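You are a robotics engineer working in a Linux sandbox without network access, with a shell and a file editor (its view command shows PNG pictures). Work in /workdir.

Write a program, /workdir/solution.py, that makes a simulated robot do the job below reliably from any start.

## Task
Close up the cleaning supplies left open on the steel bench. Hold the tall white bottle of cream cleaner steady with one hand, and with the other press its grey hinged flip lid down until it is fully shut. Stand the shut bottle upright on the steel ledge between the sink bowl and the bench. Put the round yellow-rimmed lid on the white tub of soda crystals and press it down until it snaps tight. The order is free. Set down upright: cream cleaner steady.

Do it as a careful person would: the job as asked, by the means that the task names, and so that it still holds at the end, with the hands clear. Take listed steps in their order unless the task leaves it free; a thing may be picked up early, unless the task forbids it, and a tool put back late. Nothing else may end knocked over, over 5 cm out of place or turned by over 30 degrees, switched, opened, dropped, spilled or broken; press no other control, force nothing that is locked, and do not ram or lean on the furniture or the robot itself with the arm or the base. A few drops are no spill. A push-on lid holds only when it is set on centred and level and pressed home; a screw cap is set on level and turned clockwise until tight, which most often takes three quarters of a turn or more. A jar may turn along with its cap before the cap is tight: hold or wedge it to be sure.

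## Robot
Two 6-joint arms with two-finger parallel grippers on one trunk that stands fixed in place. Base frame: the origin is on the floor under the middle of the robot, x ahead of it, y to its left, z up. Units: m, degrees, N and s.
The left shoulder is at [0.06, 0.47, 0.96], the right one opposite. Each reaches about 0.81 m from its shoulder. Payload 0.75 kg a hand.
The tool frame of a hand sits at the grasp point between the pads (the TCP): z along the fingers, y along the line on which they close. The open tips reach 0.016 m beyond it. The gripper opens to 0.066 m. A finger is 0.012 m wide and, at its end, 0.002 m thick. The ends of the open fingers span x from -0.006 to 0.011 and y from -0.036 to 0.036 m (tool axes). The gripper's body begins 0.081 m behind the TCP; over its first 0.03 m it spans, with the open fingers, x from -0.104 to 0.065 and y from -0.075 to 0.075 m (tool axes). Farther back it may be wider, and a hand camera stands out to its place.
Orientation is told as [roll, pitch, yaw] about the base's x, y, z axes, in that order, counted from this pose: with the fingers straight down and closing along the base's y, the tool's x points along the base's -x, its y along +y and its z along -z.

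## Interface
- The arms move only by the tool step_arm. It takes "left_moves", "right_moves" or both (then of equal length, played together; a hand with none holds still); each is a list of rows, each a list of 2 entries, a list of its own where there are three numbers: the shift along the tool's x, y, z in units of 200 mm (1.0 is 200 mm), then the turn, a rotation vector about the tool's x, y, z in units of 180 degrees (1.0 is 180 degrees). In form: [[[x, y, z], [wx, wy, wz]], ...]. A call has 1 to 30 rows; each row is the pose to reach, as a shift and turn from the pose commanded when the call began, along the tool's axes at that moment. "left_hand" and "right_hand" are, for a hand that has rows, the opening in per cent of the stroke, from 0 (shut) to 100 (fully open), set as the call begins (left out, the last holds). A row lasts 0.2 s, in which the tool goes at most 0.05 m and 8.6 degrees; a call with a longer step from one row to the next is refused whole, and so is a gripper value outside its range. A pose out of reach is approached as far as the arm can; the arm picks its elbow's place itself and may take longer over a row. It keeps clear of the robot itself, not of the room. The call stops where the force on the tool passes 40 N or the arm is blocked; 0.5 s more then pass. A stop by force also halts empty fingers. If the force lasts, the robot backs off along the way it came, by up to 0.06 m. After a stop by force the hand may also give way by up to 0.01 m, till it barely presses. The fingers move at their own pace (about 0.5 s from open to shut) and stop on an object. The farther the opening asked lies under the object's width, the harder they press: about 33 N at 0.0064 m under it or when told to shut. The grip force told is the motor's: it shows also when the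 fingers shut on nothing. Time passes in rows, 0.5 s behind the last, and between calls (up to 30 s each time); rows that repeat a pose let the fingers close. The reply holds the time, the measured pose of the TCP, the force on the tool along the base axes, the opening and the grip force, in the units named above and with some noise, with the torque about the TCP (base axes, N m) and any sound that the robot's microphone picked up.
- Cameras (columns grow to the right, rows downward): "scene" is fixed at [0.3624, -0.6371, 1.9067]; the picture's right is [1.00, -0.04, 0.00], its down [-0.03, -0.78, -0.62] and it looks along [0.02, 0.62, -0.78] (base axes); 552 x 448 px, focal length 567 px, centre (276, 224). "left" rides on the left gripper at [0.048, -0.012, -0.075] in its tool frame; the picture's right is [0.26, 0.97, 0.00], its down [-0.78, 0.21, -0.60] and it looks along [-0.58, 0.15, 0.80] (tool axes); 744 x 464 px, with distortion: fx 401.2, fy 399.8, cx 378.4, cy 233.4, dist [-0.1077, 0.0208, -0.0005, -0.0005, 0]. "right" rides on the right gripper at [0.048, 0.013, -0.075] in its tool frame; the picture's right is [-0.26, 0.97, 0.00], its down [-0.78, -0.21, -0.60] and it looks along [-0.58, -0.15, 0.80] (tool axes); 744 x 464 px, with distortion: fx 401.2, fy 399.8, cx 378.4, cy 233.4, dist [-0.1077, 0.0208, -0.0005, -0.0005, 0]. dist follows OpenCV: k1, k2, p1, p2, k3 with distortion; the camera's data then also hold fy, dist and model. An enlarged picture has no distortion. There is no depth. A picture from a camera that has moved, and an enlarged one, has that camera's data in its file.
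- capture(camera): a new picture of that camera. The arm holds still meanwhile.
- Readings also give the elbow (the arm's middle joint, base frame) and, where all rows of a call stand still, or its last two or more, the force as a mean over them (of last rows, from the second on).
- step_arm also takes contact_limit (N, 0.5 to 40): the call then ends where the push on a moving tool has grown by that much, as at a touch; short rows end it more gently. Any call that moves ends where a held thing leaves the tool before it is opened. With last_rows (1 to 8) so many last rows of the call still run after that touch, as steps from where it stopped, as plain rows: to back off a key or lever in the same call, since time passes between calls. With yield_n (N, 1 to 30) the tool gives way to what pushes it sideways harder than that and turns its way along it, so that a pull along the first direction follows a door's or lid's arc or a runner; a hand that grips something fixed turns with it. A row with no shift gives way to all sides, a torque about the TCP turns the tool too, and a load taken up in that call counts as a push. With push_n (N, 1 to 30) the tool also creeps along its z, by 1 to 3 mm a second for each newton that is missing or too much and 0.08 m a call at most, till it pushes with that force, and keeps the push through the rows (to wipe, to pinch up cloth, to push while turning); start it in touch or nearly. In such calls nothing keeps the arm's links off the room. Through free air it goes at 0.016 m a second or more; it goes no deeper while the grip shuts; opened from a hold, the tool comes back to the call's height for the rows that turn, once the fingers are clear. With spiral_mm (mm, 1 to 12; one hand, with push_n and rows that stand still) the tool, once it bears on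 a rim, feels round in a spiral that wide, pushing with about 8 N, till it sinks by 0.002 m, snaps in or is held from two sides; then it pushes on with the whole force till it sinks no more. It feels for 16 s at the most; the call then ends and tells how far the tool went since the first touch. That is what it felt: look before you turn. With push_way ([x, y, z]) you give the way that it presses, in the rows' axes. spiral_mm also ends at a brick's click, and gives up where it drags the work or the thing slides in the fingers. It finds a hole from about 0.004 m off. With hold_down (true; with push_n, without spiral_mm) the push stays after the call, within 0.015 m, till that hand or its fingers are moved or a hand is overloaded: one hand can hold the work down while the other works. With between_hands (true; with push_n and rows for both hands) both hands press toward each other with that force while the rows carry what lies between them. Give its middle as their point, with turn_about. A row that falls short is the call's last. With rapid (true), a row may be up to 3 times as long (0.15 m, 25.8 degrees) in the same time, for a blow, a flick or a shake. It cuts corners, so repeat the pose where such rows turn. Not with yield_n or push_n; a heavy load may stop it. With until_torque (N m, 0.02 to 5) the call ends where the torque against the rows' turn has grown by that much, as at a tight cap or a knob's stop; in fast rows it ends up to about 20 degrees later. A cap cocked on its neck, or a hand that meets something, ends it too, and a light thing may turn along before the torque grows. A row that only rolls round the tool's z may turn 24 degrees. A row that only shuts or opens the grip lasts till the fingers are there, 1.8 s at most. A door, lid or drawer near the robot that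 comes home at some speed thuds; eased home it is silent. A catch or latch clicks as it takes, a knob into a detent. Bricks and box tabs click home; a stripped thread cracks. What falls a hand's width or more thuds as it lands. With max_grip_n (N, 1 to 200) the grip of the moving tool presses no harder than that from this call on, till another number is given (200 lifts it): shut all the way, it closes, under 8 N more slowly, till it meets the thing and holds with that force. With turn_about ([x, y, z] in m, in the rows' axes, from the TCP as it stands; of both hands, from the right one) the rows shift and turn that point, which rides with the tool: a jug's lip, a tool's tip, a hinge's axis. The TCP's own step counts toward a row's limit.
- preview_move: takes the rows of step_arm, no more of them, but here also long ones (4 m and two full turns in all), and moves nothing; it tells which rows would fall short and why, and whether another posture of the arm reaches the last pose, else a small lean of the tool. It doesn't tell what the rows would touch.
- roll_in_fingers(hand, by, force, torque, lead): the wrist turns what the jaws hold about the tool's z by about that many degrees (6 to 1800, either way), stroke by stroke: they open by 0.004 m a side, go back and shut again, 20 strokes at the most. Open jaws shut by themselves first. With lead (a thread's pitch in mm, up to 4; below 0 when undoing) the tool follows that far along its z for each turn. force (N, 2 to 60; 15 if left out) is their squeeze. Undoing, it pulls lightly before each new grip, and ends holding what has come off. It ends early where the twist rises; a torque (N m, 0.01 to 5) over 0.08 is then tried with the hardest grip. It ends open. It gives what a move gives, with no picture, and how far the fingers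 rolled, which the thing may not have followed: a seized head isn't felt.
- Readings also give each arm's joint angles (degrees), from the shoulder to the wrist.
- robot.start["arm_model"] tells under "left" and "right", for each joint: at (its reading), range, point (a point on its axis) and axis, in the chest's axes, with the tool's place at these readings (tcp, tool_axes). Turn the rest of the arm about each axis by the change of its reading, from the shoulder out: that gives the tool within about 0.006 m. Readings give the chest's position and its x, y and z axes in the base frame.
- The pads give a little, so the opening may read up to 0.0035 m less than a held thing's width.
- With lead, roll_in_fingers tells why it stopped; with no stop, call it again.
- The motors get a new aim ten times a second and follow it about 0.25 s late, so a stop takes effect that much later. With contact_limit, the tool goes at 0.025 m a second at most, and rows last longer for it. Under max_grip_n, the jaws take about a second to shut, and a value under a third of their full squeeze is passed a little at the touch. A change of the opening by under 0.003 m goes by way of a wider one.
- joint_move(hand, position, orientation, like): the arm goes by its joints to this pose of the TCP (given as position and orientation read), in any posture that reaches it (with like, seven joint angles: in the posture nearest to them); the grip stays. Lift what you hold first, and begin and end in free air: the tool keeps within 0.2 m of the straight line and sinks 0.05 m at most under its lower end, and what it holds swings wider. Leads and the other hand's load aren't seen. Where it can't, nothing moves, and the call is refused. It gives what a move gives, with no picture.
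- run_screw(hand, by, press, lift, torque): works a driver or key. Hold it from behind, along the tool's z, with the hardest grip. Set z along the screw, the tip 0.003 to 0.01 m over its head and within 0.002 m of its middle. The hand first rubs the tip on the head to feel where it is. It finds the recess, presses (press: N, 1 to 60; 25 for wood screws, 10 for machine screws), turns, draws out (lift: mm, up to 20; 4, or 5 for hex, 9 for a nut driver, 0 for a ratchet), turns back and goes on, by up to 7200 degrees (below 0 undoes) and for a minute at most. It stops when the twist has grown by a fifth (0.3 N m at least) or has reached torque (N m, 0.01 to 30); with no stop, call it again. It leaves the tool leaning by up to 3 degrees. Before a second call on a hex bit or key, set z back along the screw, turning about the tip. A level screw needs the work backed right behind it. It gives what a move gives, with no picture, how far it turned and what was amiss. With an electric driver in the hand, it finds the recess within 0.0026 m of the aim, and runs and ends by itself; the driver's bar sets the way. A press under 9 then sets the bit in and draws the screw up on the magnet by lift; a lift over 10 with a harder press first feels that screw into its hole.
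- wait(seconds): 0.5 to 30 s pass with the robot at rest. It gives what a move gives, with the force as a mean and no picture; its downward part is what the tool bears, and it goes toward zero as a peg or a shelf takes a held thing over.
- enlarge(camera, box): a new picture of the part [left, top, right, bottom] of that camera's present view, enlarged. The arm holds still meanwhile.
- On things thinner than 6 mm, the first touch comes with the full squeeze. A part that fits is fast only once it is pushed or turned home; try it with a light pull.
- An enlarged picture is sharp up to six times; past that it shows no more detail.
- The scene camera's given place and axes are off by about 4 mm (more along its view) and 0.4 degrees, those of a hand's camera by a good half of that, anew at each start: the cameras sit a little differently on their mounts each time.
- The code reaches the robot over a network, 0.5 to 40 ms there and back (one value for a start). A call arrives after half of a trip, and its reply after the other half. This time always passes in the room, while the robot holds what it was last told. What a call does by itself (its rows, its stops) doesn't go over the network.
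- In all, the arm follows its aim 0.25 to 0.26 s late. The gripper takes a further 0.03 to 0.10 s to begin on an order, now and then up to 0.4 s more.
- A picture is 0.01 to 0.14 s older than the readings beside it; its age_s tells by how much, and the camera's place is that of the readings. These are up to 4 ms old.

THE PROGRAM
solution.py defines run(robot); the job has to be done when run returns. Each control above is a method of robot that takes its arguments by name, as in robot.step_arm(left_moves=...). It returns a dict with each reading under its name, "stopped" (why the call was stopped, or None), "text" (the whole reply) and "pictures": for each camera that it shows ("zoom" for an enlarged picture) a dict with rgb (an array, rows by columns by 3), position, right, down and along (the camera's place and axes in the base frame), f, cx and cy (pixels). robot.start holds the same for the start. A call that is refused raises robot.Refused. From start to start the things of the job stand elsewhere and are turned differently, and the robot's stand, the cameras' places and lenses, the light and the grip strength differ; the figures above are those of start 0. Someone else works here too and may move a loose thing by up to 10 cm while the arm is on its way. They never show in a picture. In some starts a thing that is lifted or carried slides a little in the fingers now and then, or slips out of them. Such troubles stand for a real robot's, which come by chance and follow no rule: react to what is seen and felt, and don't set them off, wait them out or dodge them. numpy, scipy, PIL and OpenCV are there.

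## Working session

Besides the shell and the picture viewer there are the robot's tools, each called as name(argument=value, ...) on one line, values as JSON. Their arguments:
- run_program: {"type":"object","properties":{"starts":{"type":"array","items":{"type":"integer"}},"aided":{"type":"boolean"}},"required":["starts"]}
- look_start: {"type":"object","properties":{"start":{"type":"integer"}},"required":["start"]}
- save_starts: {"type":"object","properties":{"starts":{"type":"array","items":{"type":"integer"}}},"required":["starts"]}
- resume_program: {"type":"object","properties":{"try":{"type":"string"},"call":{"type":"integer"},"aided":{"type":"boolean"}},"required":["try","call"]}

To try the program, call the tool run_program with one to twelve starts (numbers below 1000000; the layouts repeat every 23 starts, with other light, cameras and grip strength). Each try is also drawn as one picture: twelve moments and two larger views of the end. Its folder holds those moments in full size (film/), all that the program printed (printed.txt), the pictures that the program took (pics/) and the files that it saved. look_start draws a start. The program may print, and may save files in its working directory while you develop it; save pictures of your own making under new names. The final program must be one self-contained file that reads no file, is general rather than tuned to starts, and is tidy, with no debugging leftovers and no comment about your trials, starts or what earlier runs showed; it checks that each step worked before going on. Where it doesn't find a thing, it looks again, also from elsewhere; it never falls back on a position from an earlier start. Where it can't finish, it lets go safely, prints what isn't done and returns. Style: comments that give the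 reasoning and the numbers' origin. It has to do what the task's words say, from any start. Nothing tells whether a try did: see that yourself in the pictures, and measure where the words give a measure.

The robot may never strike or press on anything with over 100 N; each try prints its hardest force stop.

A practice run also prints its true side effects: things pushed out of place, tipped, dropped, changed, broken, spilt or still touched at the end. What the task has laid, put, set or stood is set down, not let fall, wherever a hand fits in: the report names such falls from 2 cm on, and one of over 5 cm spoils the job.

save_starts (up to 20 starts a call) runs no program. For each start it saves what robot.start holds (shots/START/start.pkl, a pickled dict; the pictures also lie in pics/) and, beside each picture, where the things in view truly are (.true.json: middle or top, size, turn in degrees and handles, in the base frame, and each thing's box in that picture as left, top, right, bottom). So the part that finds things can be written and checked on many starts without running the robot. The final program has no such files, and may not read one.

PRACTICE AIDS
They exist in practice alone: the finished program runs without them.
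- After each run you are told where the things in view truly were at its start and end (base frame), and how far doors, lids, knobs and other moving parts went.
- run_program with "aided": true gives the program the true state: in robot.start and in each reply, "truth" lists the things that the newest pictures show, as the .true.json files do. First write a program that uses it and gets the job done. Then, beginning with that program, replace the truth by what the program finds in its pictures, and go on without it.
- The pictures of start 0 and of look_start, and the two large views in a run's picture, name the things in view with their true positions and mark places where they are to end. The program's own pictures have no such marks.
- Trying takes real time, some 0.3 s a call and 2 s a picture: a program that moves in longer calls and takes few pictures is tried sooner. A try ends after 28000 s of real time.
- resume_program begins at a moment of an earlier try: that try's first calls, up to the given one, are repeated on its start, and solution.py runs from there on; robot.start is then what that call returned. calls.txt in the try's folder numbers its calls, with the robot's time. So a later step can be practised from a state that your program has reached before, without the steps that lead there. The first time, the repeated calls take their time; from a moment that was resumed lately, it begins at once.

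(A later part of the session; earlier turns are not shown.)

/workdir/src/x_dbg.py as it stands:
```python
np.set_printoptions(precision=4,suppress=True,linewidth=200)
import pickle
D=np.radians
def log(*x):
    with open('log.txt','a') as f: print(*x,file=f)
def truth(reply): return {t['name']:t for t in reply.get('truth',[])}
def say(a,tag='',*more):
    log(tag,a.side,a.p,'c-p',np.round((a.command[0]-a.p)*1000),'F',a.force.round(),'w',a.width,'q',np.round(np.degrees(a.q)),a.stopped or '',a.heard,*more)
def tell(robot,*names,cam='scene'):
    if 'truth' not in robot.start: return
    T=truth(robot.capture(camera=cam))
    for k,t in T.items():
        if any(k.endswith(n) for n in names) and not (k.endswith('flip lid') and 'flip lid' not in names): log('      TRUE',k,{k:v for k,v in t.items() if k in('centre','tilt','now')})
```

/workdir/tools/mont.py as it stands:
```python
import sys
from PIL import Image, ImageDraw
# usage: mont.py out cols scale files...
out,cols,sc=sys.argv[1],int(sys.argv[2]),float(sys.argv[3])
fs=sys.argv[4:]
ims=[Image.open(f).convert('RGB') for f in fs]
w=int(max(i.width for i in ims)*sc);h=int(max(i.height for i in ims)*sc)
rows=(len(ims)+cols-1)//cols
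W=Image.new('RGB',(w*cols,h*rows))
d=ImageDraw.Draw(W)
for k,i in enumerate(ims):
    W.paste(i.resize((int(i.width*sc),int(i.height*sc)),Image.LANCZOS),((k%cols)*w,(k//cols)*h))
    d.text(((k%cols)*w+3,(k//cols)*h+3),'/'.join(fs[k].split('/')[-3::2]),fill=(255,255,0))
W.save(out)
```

```bash
cd /workdir && d=runs/043_start73/pics; python tools/mont.py view/a.png 3 0.7 $d/059_scene.png $d/060_zoom.png $d/065_zoom.png $d/112_zoom.png $d/122_zoom.png $d/132_zoom.png; ls $d | grep -v json | tr '\n' ' '; cat $d/060_zoom.json $d/122_zoom.json | tr -d ' \n'
```

```text
000_left.png 000_right.png 000_scene.png 004_right.png 007_scene.png 009_left.png 011_left.png 014_right.png 016_right.png 019_right.png 021_right.png 025_left.png 028_left.png 030_left.png 051_left.png 054_left.png 059_scene.png 060_zoom.png 061_zoom.png 062_zoom.png 064_left.png 065_zoom.png 068_right.png 070_right.png 079_right.png 083_right.png 085_right.png 094_zoom.png 095_zoom.png 097_zoom.png 099_zoom.png 100_zoom.png 101_zoom.png 112_zoom.png 114_right.png 122_zoom.png 123_zoom.png 124_zoom.png 128_zoom.png 129_zoom.png 130_zoom.png 131_scene.png 132_zoom.png 133_zoom.png 134_zoom.png 136_left.png 137_zoom.png 139_right.png 141_right.png 143_right.png 146_right.png 148_right.png 153_zoom.png 154_zoom.png 155_zoom.png 156_scene.png 157_zoom.png 159_right.png 161_right.png 163_right.png 165_right.png 168_right.png 173_zoom.png 174_zoom.png 175_zoom.png 176_scene.png 177_zoom.png 179_right.png 181_right.png 183_right.png 185_right.png 187_right.png 193_zoom.png 194_zoom.png 195_zoom.png 196_scene.png 197_zoom.png 199_right.png 201_right.png 203_right.png 205_right.png 207_right.png {"position":[0.5146,-0.6536,1.8618],"right":[0.9113,0.4118,0.0],"down":[0.3079,-0.6812,-0.6642],"along":[-0.2735,0.6052,-0.7476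],"f":2290.1,"cx":134.2,"cy":-193.2,"age_s":0.065}{"position":[0.2259,0.1966,1.283],"right":[0.7078,0.6897,-0.153],"down":[0.3314,-0.1329,0.9341],"along":[0.624,-0.7118,-0.3226],"f":979.0,"cx":601.4,"cy":605.0,"age_s":0.044}
```

View /workdir/view/a.png

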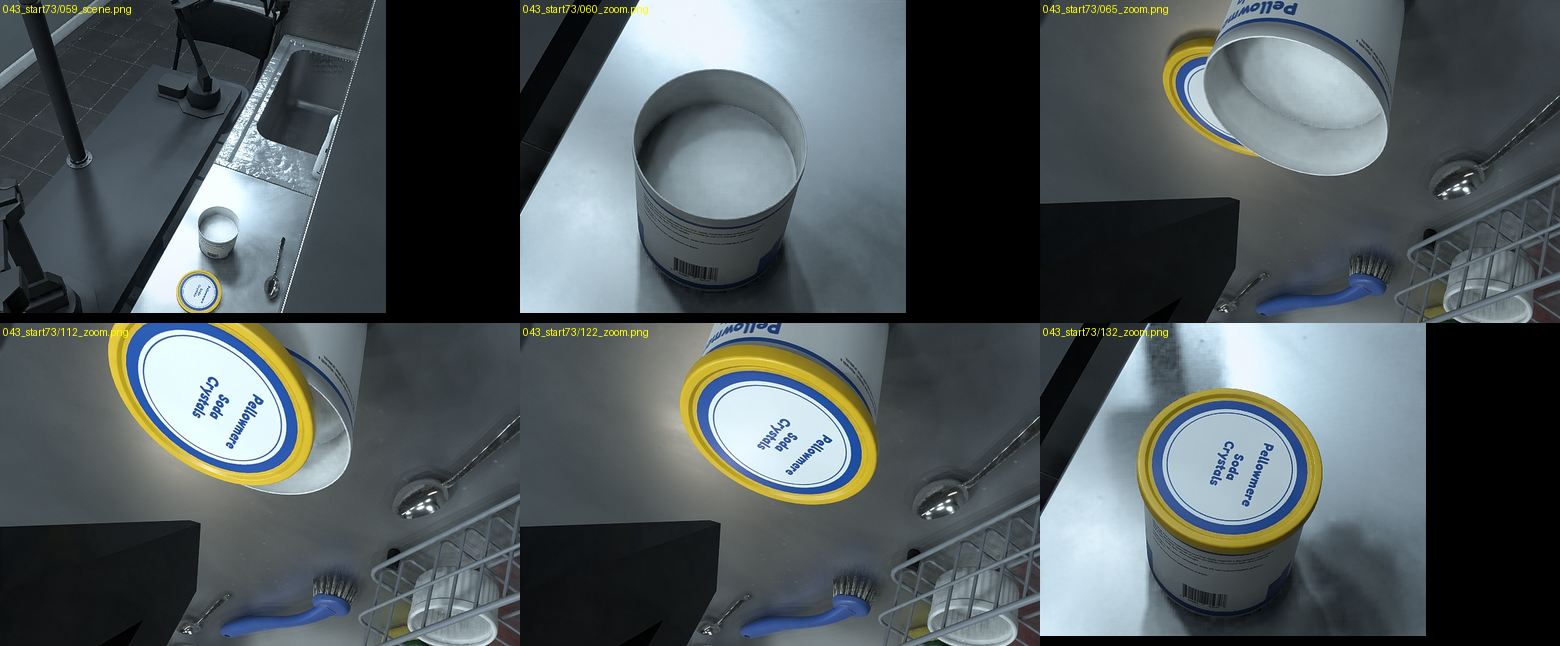

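```bash
cd /workdir && cat build.sh && wc -l src/* && cat src/a_head.py src/b_arm.py src/c_view.py
```

```text
#!/bin/bash
# build.sh [body|dbg] -> solution.py ; lines ending in #dbg are dropped from the final
cd /workdir
if [ "$1" = dbg ]; then cat src/[a-w]_*.py src/x_dbg.py src/z_*.py > solution.py
elif [ -n "$1" ]; then cat src/[a-w]_*.py src/x_dbg.py src/z_*.py $1 > solution.py
else cat src/[a-w]_*.py src/z_*.py | grep -v '#dbg$' > solution.py; fi
python -m py_compile solution.py
   48 src/a_head.py
  210 src/b_arm.py
  105 src/c_view.py
   96 src/d_lid.py
  189 src/e_cap.py
   66 src/f_tub.py
   68 src/g_bench.py
  277 src/h_bottle.py
  382 src/i_close.py
   15 src/x_dbg.py
   91 src/z_main.py
 1547 total
import contextlib
import itertools

import cv2
import numpy as np
from scipy import ndimage
from scipy.optimize import least_squares
from scipy.spatial.transform import Rotation

UP = np.array([0.0, 0.0, 1.0])


class Trouble(Exception):
    """A step could not be done; the text says which and why."""


def unit(v):
    v = np.asarray(v, float)
    return v / np.linalg.norm(v, axis=-1, keepdims=True)


def turn(vector):
    return Rotation.from_rotvec(vector).as_matrix()


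def turn_of(matrix):
    return Rotation.from_matrix(matrix).as_rotvec()


def heading(angle):
    return np.array([np.cos(angle), np.sin(angle), 0.0])


def bearing(v):
    return float(np.arctan2(v[1], v[0]))


def wrap(angle):
    return (angle + np.pi) % (2 * np.pi) - np.pi


def levelled(normal):
    """The least turn that takes the base's z onto this normal."""
    axis = np.cross(UP, normal)
    size = np.linalg.norm(axis)
    return turn(axis / size * np.arctan2(size, normal[2])) if size > 1e-9 else np.eye(3)


# ---------------------------------------------------------------- arms

# Link lengths as robot.start["arm_model"] gives them; they reproduce the readings to 0.3 mm.
SHOULDER = {"left": np.array([0.06, 0.47, 0.96]), "right": np.array([0.06, -0.47, 0.96])}
UPPER_ARM = np.array([0.05955, 0.0, 0.3])
FOREARM = 0.3
HAND = 0.1997
FLANGE_TO_TOOL = np.array([[0.0, 0.0, 1.0], [0.0, 1.0, 0.0], [-1.0, 0.0, 0.0]])
FINGERS_DOWN = np.diag([-1.0, 1.0, -1.0])
JOINT_RANGE = np.radians([[-170, 170], [-100, 67], [5, 175], [-170, 170], [-101, 122], [-170, 170]])
TIP = 0.016                                         # fingertips beyond the TCP
TIP_MIDDLE = np.array([0.0033, 0.0, TIP])           # of the shut fingertips, in tool axes
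TIP_CORNER = np.array([0.0081, 0.0, TIP])           # their lowest point when the hand slopes
STROKE = 0.066


def tool_axes(azimuth, dip, roll=0.0):
    """Fingers along the azimuth and `dip` below level; with no roll the camera is underneath."""
    return (turn([0, 0, azimuth]) @ turn([0, dip - np.pi / 2, 0]) @ FINGERS_DOWN
            @ turn([0, 0, roll]))


def forward(side, q):
    upper = turn([0, 0, q[0]]) @ turn([0, q[1], 0])
    fore = upper @ turn([0, q[2] - np.pi / 2, 0])
    flange = fore @ turn([q[3], 0, 0]) @ turn([0, q[4], 0]) @ turn([q[5], 0, 0])
    tcp = SHOULDER[side] + upper @ UPPER_ARM + FOREARM * fore[:, 0] + HAND * flange[:, 0]
    return tcp, flange @ FLANGE_TO_TOOL


def inverse(side, p, axes, like=np.zeros(6)):
    """Elbow-up joint angles with the wrist posture nearest to `like`; None if out of reach."""
    flange = axes @ FLANGE_TO_TOOL.T
    wrist = p - HAND * flange[:, 0] - SHOULDER[side]
    span, upper = np.linalg.norm(wrist), np.linalg.norm(UPPER_ARM)
    if not 0.05 < span < upper + FOREARM:
        return None
    rise = np.arcsin(wrist[2] / span)
    at_shoulder = np.arccos((upper ** 2 + span ** 2 - FOREARM ** 2) / (2 * upper * span))
    at_wrist = np.arccos((FOREARM ** 2 + span ** 2 - upper ** 2) / (2 * FOREARM * span))
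    q0 = bearing(wrist)
    q1 = np.arctan2(UPPER_ARM[2], UPPER_ARM[0]) - rise - at_shoulder
    q2 = at_wrist - rise - q1 + np.pi / 2
    m = (turn([0, 0, q0]) @ turn([0, q1 + q2 - np.pi / 2, 0])).T @ flange
    q3, q4, q5 = np.arctan2(m[1, 0], -m[2, 0]), np.arccos(min(m[0, 0], 1)), np.arctan2(m[0, 1], m[0, 2])
    postures = (np.array([q0, q1, q2, q3, q4, q5]),
                np.array([q0, q1, q2, wrap(q3 + np.pi), -q4, wrap(q5 + np.pi)]))
    return min(postures, key=lambda q: np.abs(q - like).sum())


def joint_lag(q):
    """How far friction keeps each joint from its command, after a move in the positive sense
    (first row) and in the negative sense. Fitted to free moves, good to 0.2 degrees; the
    shoulder lags most when it lifts the stretched arm."""
    elbow = (turn([0, q[1], 0]) @ UPPER_ARM)[0]
    lifting = 0.7 + 5.0 * elbow + 1.2 * np.sin(q[1] + q[2])
    return np.radians([[0.17, 0.1 - 1.6 * elbow, 0.03, 0.17, 0.17, 0.18],
                       [-0.15, -lifting, -0.85, -0.2, -0.45, -0.18]])


def between(a, b, share):
    return a[0] + share * (b[0] - a[0]), a[1] @ turn(share * turn_of(a[1].T @ b[1]))


def gap(a, b):
    return np.linalg.norm(b[0] - a[0]), np.linalg.norm(turn_of(a[1].T @ b[1]))


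class Arm:
    """One arm: its readings, the pose last commanded, and moves that allow for joint friction."""

    def __init__(self, robot, side):
        self.robot, self.side = robot, side
        self.trim = np.zeros((2, 6))                # learnt on top of joint_lag
        self.load = np.zeros(6)                     # what a carried weight adds to it
        self.heard, self.stopped = "", None
        self.mounts = []                            # measured shifts of the camera on its mount
        self.read(robot.start)
        # Its starting pose, swung outward: there it hides nothing on the bench from the scene camera.
        outward = np.radians(40 if side == "left" else -40)
        self.home = (SHOULDER[side] + 0.24 * heading(outward) + 0.2 * UP, tool_axes(outward, np.pi / 2))
        self.calibrate(View(robot.start["pictures"][side]))
        self.anchor(robot.start)

    def read(self, reply):
        side = self.side
        self.p = np.array(reply[side + "_position"])
        self.axes = Rotation.from_euler("xyz", reply[side + "_orientation"], degrees=True).as_matrix() @ FINGERS_DOWN
        self.pose = (self.p, self.axes)
        self.force = np.array(reply[side + "_contact_force"])  #dbg
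        self.width = reply[side + "_grip_width"]
        self.squeeze = reply[side + "_grip_force"]  #dbg
        self.heard += " ".join(line for line in reply["text"].splitlines() if line.startswith("heard"))
        told = np.radians(np.delete(reply[side + "_joint angles"], 2))
        if side == "left":                          # its yaw and roll joints are mirrored
            told *= [-1, 1, 1, -1, 1, -1]
        # The pose is told more finely than the joint angles are.
        q = inverse(side, self.p, self.axes, told)
        self.q = q if q is not None and np.abs(q - told).max() < 0.01 else told

    def anchor(self, reply):
        """Rows count from the commanded pose, which is never told. So, at first and whenever the
        robot has cut a move short, command the pose of this reply."""
        self.command = self.pose
        self.lead = np.zeros(6)                     # how far the command is ahead of each joint
        position, orientation, like = (list(reply[f"{self.side}_{name}"])
                                       for name in ("position", "orientation", "joint angles"))
        with contextlib.suppress(self.robot.Refused):
            self.read(self.robot.joint_move(hand=self.side, position=position, orientation=orientation, like=like))

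    def reaches(self, p, axes):
        """Whether the pose is in reach with the elbow still bent by 30 degrees."""
        q = inverse(self.side, p, axes, self.q)
        return q is not None and q[2] > 0.72 and bool(np.all((q > JOINT_RANGE[:, 0]) & (q < JOINT_RANGE[:, 1])))

    def plan(self, poses, speed):
        """Commands, one a row, that take the tool along straight lines through these poses."""
        way = [self.pose] + list(poses)
        rows = [max(d / (0.2 * speed), a / min(0.11, 1.2 * speed), 1e-6)
                for d, a in map(gap, way[:-1], way[1:])]
        marks = np.r_[0, np.cumsum(rows)]
        count = int(np.ceil(marks[-1])) + (2 if marks[-1] > 2 else 0)
        steps = np.minimum(1, np.minimum(np.arange(1, count + 1), np.arange(count, 0, -1)) / 3)
        commands, q, lead, moved = [], self.q, self.lead.copy(), np.zeros(6)
        for mark in np.cumsum(steps) / steps.sum() * marks[-1]:
            k = min(np.searchsorted(marks, mark) - 1, len(rows) - 1)
            q_next = inverse(self.side, *between(way[k], way[k + 1], (mark - marks[k]) / rows[k]), q)
            if q_next is None:
                raise Trouble(f"the {self.side} arm cannot reach {np.round(way[k + 1][0], 3)}")
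            change = wrap(q_next - q)
            moved = np.where(moved * change > 0, moved + change, change)
            q = q_next
            lag = joint_lag(q) + self.trim + self.load
            lead = np.where(moved > 4e-4, lag[0], np.where(moved < -4e-4, lag[1], lead))
            commands.append(forward(self.side, q + lead))
        return commands, q, lead, moved

    def send(self, commands, opening=None, **options):
        """Plays commanded poses. Returns False if the robot stopped the move."""
        poses = []
        for pose in commands:
            last = poses[-1] if poses else self.command
            d, a = gap(last, pose)
            parts = int(max(d / 0.048, a / 0.145)) + 1
            poses += [between(last, pose, (k + 1) / parts) for k in range(parts)]
        if opening is not None:
            options[self.side + "_hand"] = float(np.clip(100 * opening / STROKE, 0, 100))
        calls = (len(poses) + 29) // 30
        for call in range(calls):
            part = poses[call * len(poses) // calls:(call + 1) * len(poses) // calls]
            p, axes = self.command
            options[self.side + "_moves"] = [[(axes.T @ (to - p) / 0.2).tolist(),
                                              (turn_of(axes.T @ turned) / np.pi).tolist()]
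                                             for to, turned in part]
            reply = self.robot.step_arm(**options)
            self.read(reply)
            odd = [l for l in reply["text"].splitlines() if not l.startswith(("left_", "right_", "chest", "t:", "heard", "stops so far")) and "joints allow" not in l]  #dbg
            if odd: log("!!", odd)  #dbg
            self.stopped = reply["stopped"] or ("out of reach" if "short by" in reply["text"] else None)
            if self.stopped:
                self.anchor(reply)
                return False
            self.command = part[-1]
        return True

    def follow(self, poses, speed=0.15, opening=None, learn=0.0, **options):
        """Moves through poses; `learn` is the share of the miss at the end that goes into the trim."""
        commands, q, self.lead, moved = self.plan(poses, speed)
        if not self.send(commands, opening, **options):
            return False
        miss = wrap(q - self.q)
        self.lead = self.lead + miss
        for j in np.flatnonzero(np.abs(moved) > 4e-4):
            if abs(q[4]) > 0.2 or j not in (3, 5):          # a straight wrist mixes its two rolls
                self.trim[int(moved[j] < 0), j] += learn * miss[j]
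        self.trim = np.clip(self.trim, -0.012, 0.012)       # a blocked hand must not wind it up
        return True

    def move(self, p, axes=None, speed=0.15, opening=None, within=None):
        """Goes straight to a pose in free air; with `within` (m), corrects till it is that near."""
        goal = (np.array(p, float), self.axes if axes is None else axes)
        for attempt in range(4):
            if not self.follow([goal], speed, opening, learn=0.8 if attempt else 0.4):
                raise Trouble(f"the {self.side} arm was stopped: {self.stopped}")
            if within is None or np.linalg.norm(goal[0] - self.p) < within:
                break

    def grip(self, opening, rows=2, **options):
        self.send([self.command] * rows, opening, **options)

    def relax(self):
        """Commands the pose that the hand has, so that it doesn't spring away when it lets go."""
        self.load, self.lead = np.zeros(6), joint_lag(self.q).mean(0)
        self.send([forward(self.side, self.q + self.lead)] * 2)

    def calibrate(self, view):
        if len(self.mounts) < 5 and self.width > STROKE - 0.001:
            shift = mount_shift(view, self.p, self.axes)
            if shift is not None:
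                self.mounts.append(shift)

    def look(self):
        """A picture from the hand, with the camera put where it truly is from the fingers."""
        view = View(self.robot.capture(camera=self.side)["pictures"][self.side])
        self.calibrate(view)
        if self.mounts:
            view.eye = view.eye + self.axes @ np.median(self.mounts, axis=0)
        return view


# ---------------------------------------------------------------- pictures

class View:
    """A picture with its camera: from points to pixels and from pixels to rays."""

    def __init__(self, picture):
        self.rgb = np.asarray(picture["rgb"], np.float32)
        self.eye = np.array(picture["position"], float)
        self.axes = np.array([picture["right"], picture["down"], picture["along"]], float).T
        self.focal = np.array([picture["f"], picture.get("fy") or picture["f"]], float)
        self.centre = np.array([picture["cx"], picture["cy"]], float) - 0.5
        dist = picture.get("dist")
        self.dist = np.zeros(5) if dist is None else np.array(dist, float)
        self.size = np.array(self.rgb.shape[1::-1])

    def bend(self, xy):
        k1, k2, p1, p2, k3 = self.dist
        x, y = xy[..., 0], xy[..., 1]
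        r2 = np.minimum(x * x + y * y, 3.0)
        scale = 1 + r2 * (k1 + r2 * (k2 + r2 * k3))
        return np.stack([x * scale + 2 * p1 * x * y + p2 * (r2 + 2 * x * x),
                         y * scale + p1 * (r2 + 2 * y * y) + 2 * p2 * x * y], -1)

    def pixels(self, points):
        local = (np.asarray(points) - self.eye) @ self.axes
        return self.bend(local[..., :2] / np.maximum(local[..., 2:], 1e-3)) * self.focal + self.centre

    def rays(self, pixels):
        bent = (np.asarray(pixels, float) - self.centre) / self.focal
        xy = bent.copy()
        for _ in range(12 if self.dist.any() else 0):
            xy += bent - self.bend(xy)
        return np.concatenate([xy, np.ones_like(xy[..., :1])], -1) @ self.axes.T

    def on_plane(self, pixels, point, normal=UP):
        rays = self.rays(pixels)
        return self.eye + rays * (((point - self.eye) @ normal) / (rays @ normal))[..., None]

    def turn(self, rotation, about):
        """Corrects the camera's pose by a turn about a point."""
        self.eye, self.axes = about + rotation @ (self.eye - about), rotation @ self.axes

    def inside(self, pixels, margin=1):
        return np.all((pixels >= margin) & (pixels <= self.size - 1 - margin), -1)


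def sample(image, pixels):
    """The image's values at pixels given as an array of any shape."""
    flat = np.asarray(pixels, np.float32).reshape(-1, 2)
    count = len(flat)
    flat = np.concatenate([flat, np.zeros((-count % 256, 2), np.float32)]).reshape(-1, 256, 2)
    values = cv2.remap(image, flat[..., 0], flat[..., 1], cv2.INTER_LINEAR, borderMode=cv2.BORDER_REPLICATE)
    return values.reshape(-1, *image.shape[2:])[:count].reshape(pixels.shape[:-1] + image.shape[2:])


def ring(centre, radius, angles, normal=UP):
    axes = levelled(normal)
    spokes = np.cos(angles)[:, None] * axes[:, 0] + np.sin(angles)[:, None] * axes[:, 1]
    return centre + np.multiply.outer(radius, spokes)


# The three edges that outline an open finger's end in its own camera, for the finger on +y
# (tool axes, m; fitted to the hand pictures): the tip, the far inner edge, the near outer edge.
FINGER_EDGES = np.array([[[-0.0015, 0.0330, 0.0161], [0.0081, 0.0330, 0.0161]],
                         [[-0.0015, 0.0330, 0.0161], [-0.0142, 0.0365, -0.0199]],
                         [[0.0081, 0.0359, 0.0161], [0.0124, 0.0443, -0.0045]]])


def mount_shift(view, p, axes):
    """Where the camera truly sits on its hand, from the outline of the open fingers.

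    Returns the shift from its told place (tool axes), or None if the fingers don't stand out."""
    edges = np.concatenate([FINGER_EDGES, FINGER_EDGES * [1, -1, 1]])
    shares = np.linspace(0.12, 0.88, 14)[:, None]
    points = edges[:, None, 0] + shares * (edges[:, 1] - edges[:, 0])[:, None]
    light = cv2.GaussianBlur(np.log(view.rgb.mean(2) + 8), (0, 0), 0.8)

    def seen(points, shift):
        return view.pixels(p + (points - shift) @ axes.T)

    pixels = seen(points, 0)
    along = unit(pixels[:, -1] - pixels[:, 0])
    out = np.stack([-along[:, 1], along[:, 0]], 1)
    middles = np.repeat(seen(np.array([[0.002, 0.037, 0.003], [0.002, -0.037, 0.003]]), 0), 3, 0)
    out = (out * np.sign(np.sum(out * (pixels[:, 7] - middles), 1))[:, None])[:, None]
    # The mounts are off by about 2 mm: search three times that.
    grid = np.mgrid[-6:6.1:0.5, -5:5.1:0.5, -8:8.1:2].reshape(3, -1).T / 1000
    pixels = seen(points[:, ::2], grid[:, None, None])
    step = sample(light, pixels + 2 * out) - sample(light, pixels - 2 * out)
    shift = grid[np.argmax(np.clip(step, -0.1, 0.25).sum((1, 2)))]
    offsets = np.arange(-4, 4.01, 0.25)
    for _ in range(2):
        pixels = seen(points, shift)
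        across = sample(view.rgb.mean(2), pixels[:, :, None] + offsets[:, None] * out[:, None])
        slope = ndimage.gaussian_filter1d(across, 3, axis=2, order=1)
        found = pixels + offsets[slope.argmax(2)][..., None] * out
        good = slope.max(2) > 0.7
        if good[:3].sum() < 20 or good[3:].sum() < 20:
            return None
        fit = least_squares(lambda mm: np.r_[np.sum((seen(points, mm / 1000) - found) * out, 2)[good], 0.3 * mm],
                            shift * 1000, loss="cauchy", f_scale=0.7)
        shift = fit.x / 1000
    return shift if np.median(np.abs(fit.fun[:-3])) < 0.6 else None
```

```bash
cd /workdir && cat src/f_tub.py src/z_main.py
```

```text
# ---------------------------------------------------------------- the tub in pictures

# Measured in enlarged pictures: the rim shows as a thin bright line, with a blue stripe under it.
TUB_HEIGHT = 0.107
RIM_RADIUS = 0.0541
STRIPE = (0.0531, 0.0132)                           # its radius, and how far it lies under the rim
FOOT_STRIPE = (0.0458, 0.1035)                      # the same for the blue stripe at the foot
TUB_REGION = np.array([0.45, -0.12, 0.995])         # the rim is looked for within 0.25 m of this


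def spot_tubs(view, middle, reach, step, covered=False):
    """Likely middles of the tub's rim within `reach` of `middle`, as (score, place), best first.
    When the lid may cover the rim, the stripes count for more."""
    pixel = np.linalg.norm(middle - view.eye) / view.focal[0]
    soft = np.log(cv2.GaussianBlur(view.rgb, (0, 0), max(0.5, 0.4 * step / pixel)) + 8)
    count, margin = int(reach / step), int(0.07 / step)
    grid = np.moveaxis(np.mgrid[-count - margin:count + margin + 1, -count - margin:count + margin + 1], 0, 2)
    flat = middle[:2] + step * grid
    width = max(0.002, 1.3 * pixel)

    def evidence(image, circle, angles, contrast):
        """For every middle: on what share of a circle `contrast(inside, on, outside)` reaches 1."""
        pixels = view.pixels(np.dstack([flat, np.full(flat.shape[:2], middle[2] - circle[1])]))
        above = np.where(view.inside(pixels), sample(image, pixels), np.nan)
        total = 0
        for angle in angles:
            spots = np.rint(np.outer(circle[0] + width * np.array([-1, 0, 1]), heading(angle)[:2]) / step)
            values = [above[i:i + 2 * count + 1, j:j + 2 * count + 1] for i, j in spots.astype(int) + margin]
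            total += np.nan_to_num(np.clip(contrast(*values), 0, 1))
        return total / len(angles)

    blue, facing = soft[..., 2] - soft[..., 0], bearing(view.eye - middle) + np.linspace(-1.1, 1.1, 22)
    stripe = evidence(blue, STRIPE, facing, lambda inner, on, outer: (on - np.maximum(inner, outer)) / 0.08)
    rim = evidence(soft.mean(2), (RIM_RADIUS, 0), np.linspace(0, 2 * np.pi, 48, endpoint=False),
                   lambda inner, on, outer: (on - np.minimum(inner, outer)) / 0.15)
    if covered:
        foot = evidence(blue, FOOT_STRIPE, facing, lambda inner, on, outer: (on - outer) / 0.25)
        score = 0.4 * rim + 0.3 * stripe + 0.3 * foot
    else:
        score = 0.6 * rim + 0.4 * ndimage.maximum_filter(stripe, 3)
    score = ndimage.gaussian_filter(score, 0.6)
    peaks = np.argwhere(score == ndimage.maximum_filter(score, int(0.04 / step)))
    peaks = sorted(peaks, key=lambda at: -score[tuple(at)])[:3]
    return [(score[tuple(at)], middle + step * np.r_[at - count, 0]) for at in peaks]


def fit_tub(view, middle, spread):
    """Middle and normal of the open tub's rim from a rough place, or None."""
    pixel = np.linalg.norm(middle - view.eye) / view.focal[0]
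    light = np.log(cv2.GaussianBlur(view.rgb.mean(2), (0, 0), 0.6) + 8)
    angles, normal = np.linspace(0, 2 * np.pi, 150, endpoint=False), UP
    for reach in (0.006, 0.003, 0.0015):
        pixels = view.pixels(ring(middle, RIM_RADIUS + np.arange(-reach - 0.002, reach + 0.002, 0.0001), angles, normal))
        profile = sample(light, pixels)
        # A line, not a step: brighter than what lies on either side.
        lift = profile[20:-20] - np.maximum(profile[8:-32], profile[32:-8])
        step = profile[20:-20] - np.minimum(profile[8:-32], profile[32:-8])
        strength = np.sqrt(np.maximum(lift, 0) * np.maximum(step, 0))
        found = pixels[20 + strength.argmax(0), np.arange(len(angles))]
        good = (strength.max(0) > 0.03) & view.inside(found)
        if good.sum() < 50:
            return None
        middle, normal, miss = fit_rings(view, [found[good]], [RIM_RADIUS], middle, normal, spread, 0.0003)
    return (middle, normal) if np.sum(miss < max(0.0005, pixel)) > 75 else None


# ---------------------------------------------------------------- the job

class Bench:
    """The x of the bench's front edge and the middle of the ledge, once they have been seen."""

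    def __init__(self):
        self.front = self.ledge = None
        self.corrected = False

    def correct_front(self, edge):
        # A hand tilted by 8 degrees sees the edge 45 mm off. Later sightings have the lid in the
        # way; they count only where they keep it farther from falling off.
        if edge is not None and not self.corrected and abs(edge - self.front) < 0.045:
            self.front, self.corrected = edge, True
        elif edge is not None and 0 < edge - self.front < 0.012:
            self.front = edge


class Job:
    """The steps, each of which begins by looking, so that it can be begun anew after a failure."""

    def __init__(self, robot):
        self.robot = robot
        self.left, self.right = Arm(robot, "left"), Arm(robot, "right")
        self.watch, self.bench = Watch(robot, self.left), Bench()
        self.flip_lid_shut = False

    def persist(self, step, tries, recover=None):
        """Tries a step, and makes the hands safe after each failure. True if it worked."""
        for _ in range(tries):
            try:
                step()
                return True
            except (Trouble, self.robot.Refused, ValueError) as trouble:    # the last: a fit without data
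                print(f"{step.__name__}: {trouble}")
                log(f"TROUBLE {step.__name__}: {trouble!r}")  #dbg
            if recover is not None:
                self.persist(recover, 1)
        return False

    def close_bottle(self):
        left, right, bench = self.left, self.right, self.bench
        if bench.front is None:
            bench.front = look_for_front(self.robot, right)
        if bench.ledge is None:
            bench.ledge = look_for_ledge(self.robot, left, bench.front)
        if not self.flip_lid_shut:
            shut_flip_lid(left, right, bench.front, bench.ledge)
            self.flip_lid_shut = True
        if not stand_on_ledge(left, bench.ledge):
            self.flip_lid_shut = False
            raise Trouble("the flip lid has come open again")

    def close_tub(self):
        right, watch, bench = self.right, self.watch, self.bench
        if bench.front is None:
            bench.front = look_for_front(self.robot, right)
        right.move(*right.home, speed=0.25)
        if not watch.lid_lies_on_tub():
            watch.find_tub()
            lid = slide_to_edge(right, bench, watch.tub)
            lay_lid_on_tub(right, watch, pinch_lid(right, lid, bench))
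        seat_and_press_lid(right, watch)

    def park_right(self):
        """Up and back first, since it may stand among things."""
        right = self.right
        if gap(right.pose, right.home)[0] > 0.02:
            right.move(np.r_[right.p[:2], max(right.p[2] + 0.02, 1.1)])
            right.move(right.p + 0.05 * unit((SHOULDER["right"] - right.p) * [1, 1, 0]))
        right.move(*right.home, speed=0.25, opening=STROKE)

    def park_left(self):
        self.left.move(*self.left.home, speed=0.25, opening=STROKE)

    def leave_bottle(self):
        self.persist(self.park_right, 1)
        back_off(self.left, 0.075)


def run(robot):
    job, missing = Job(robot), []
    if not job.persist(job.close_bottle, 6, job.leave_bottle):
        missing += [] if job.flip_lid_shut else ["the bottle's flip lid is not shut"]
        missing += ["the bottle has not been stood on the ledge"]
    job.persist(job.park_left, 2)
    if not job.persist(job.close_tub, 5, job.park_right):
        missing += ["the tub is not closed"]
    job.persist(job.park_right, 2)
    job.persist(job.park_left, 2)
    print("Not done: " + "; ".join(missing) if missing else "All done.")
```

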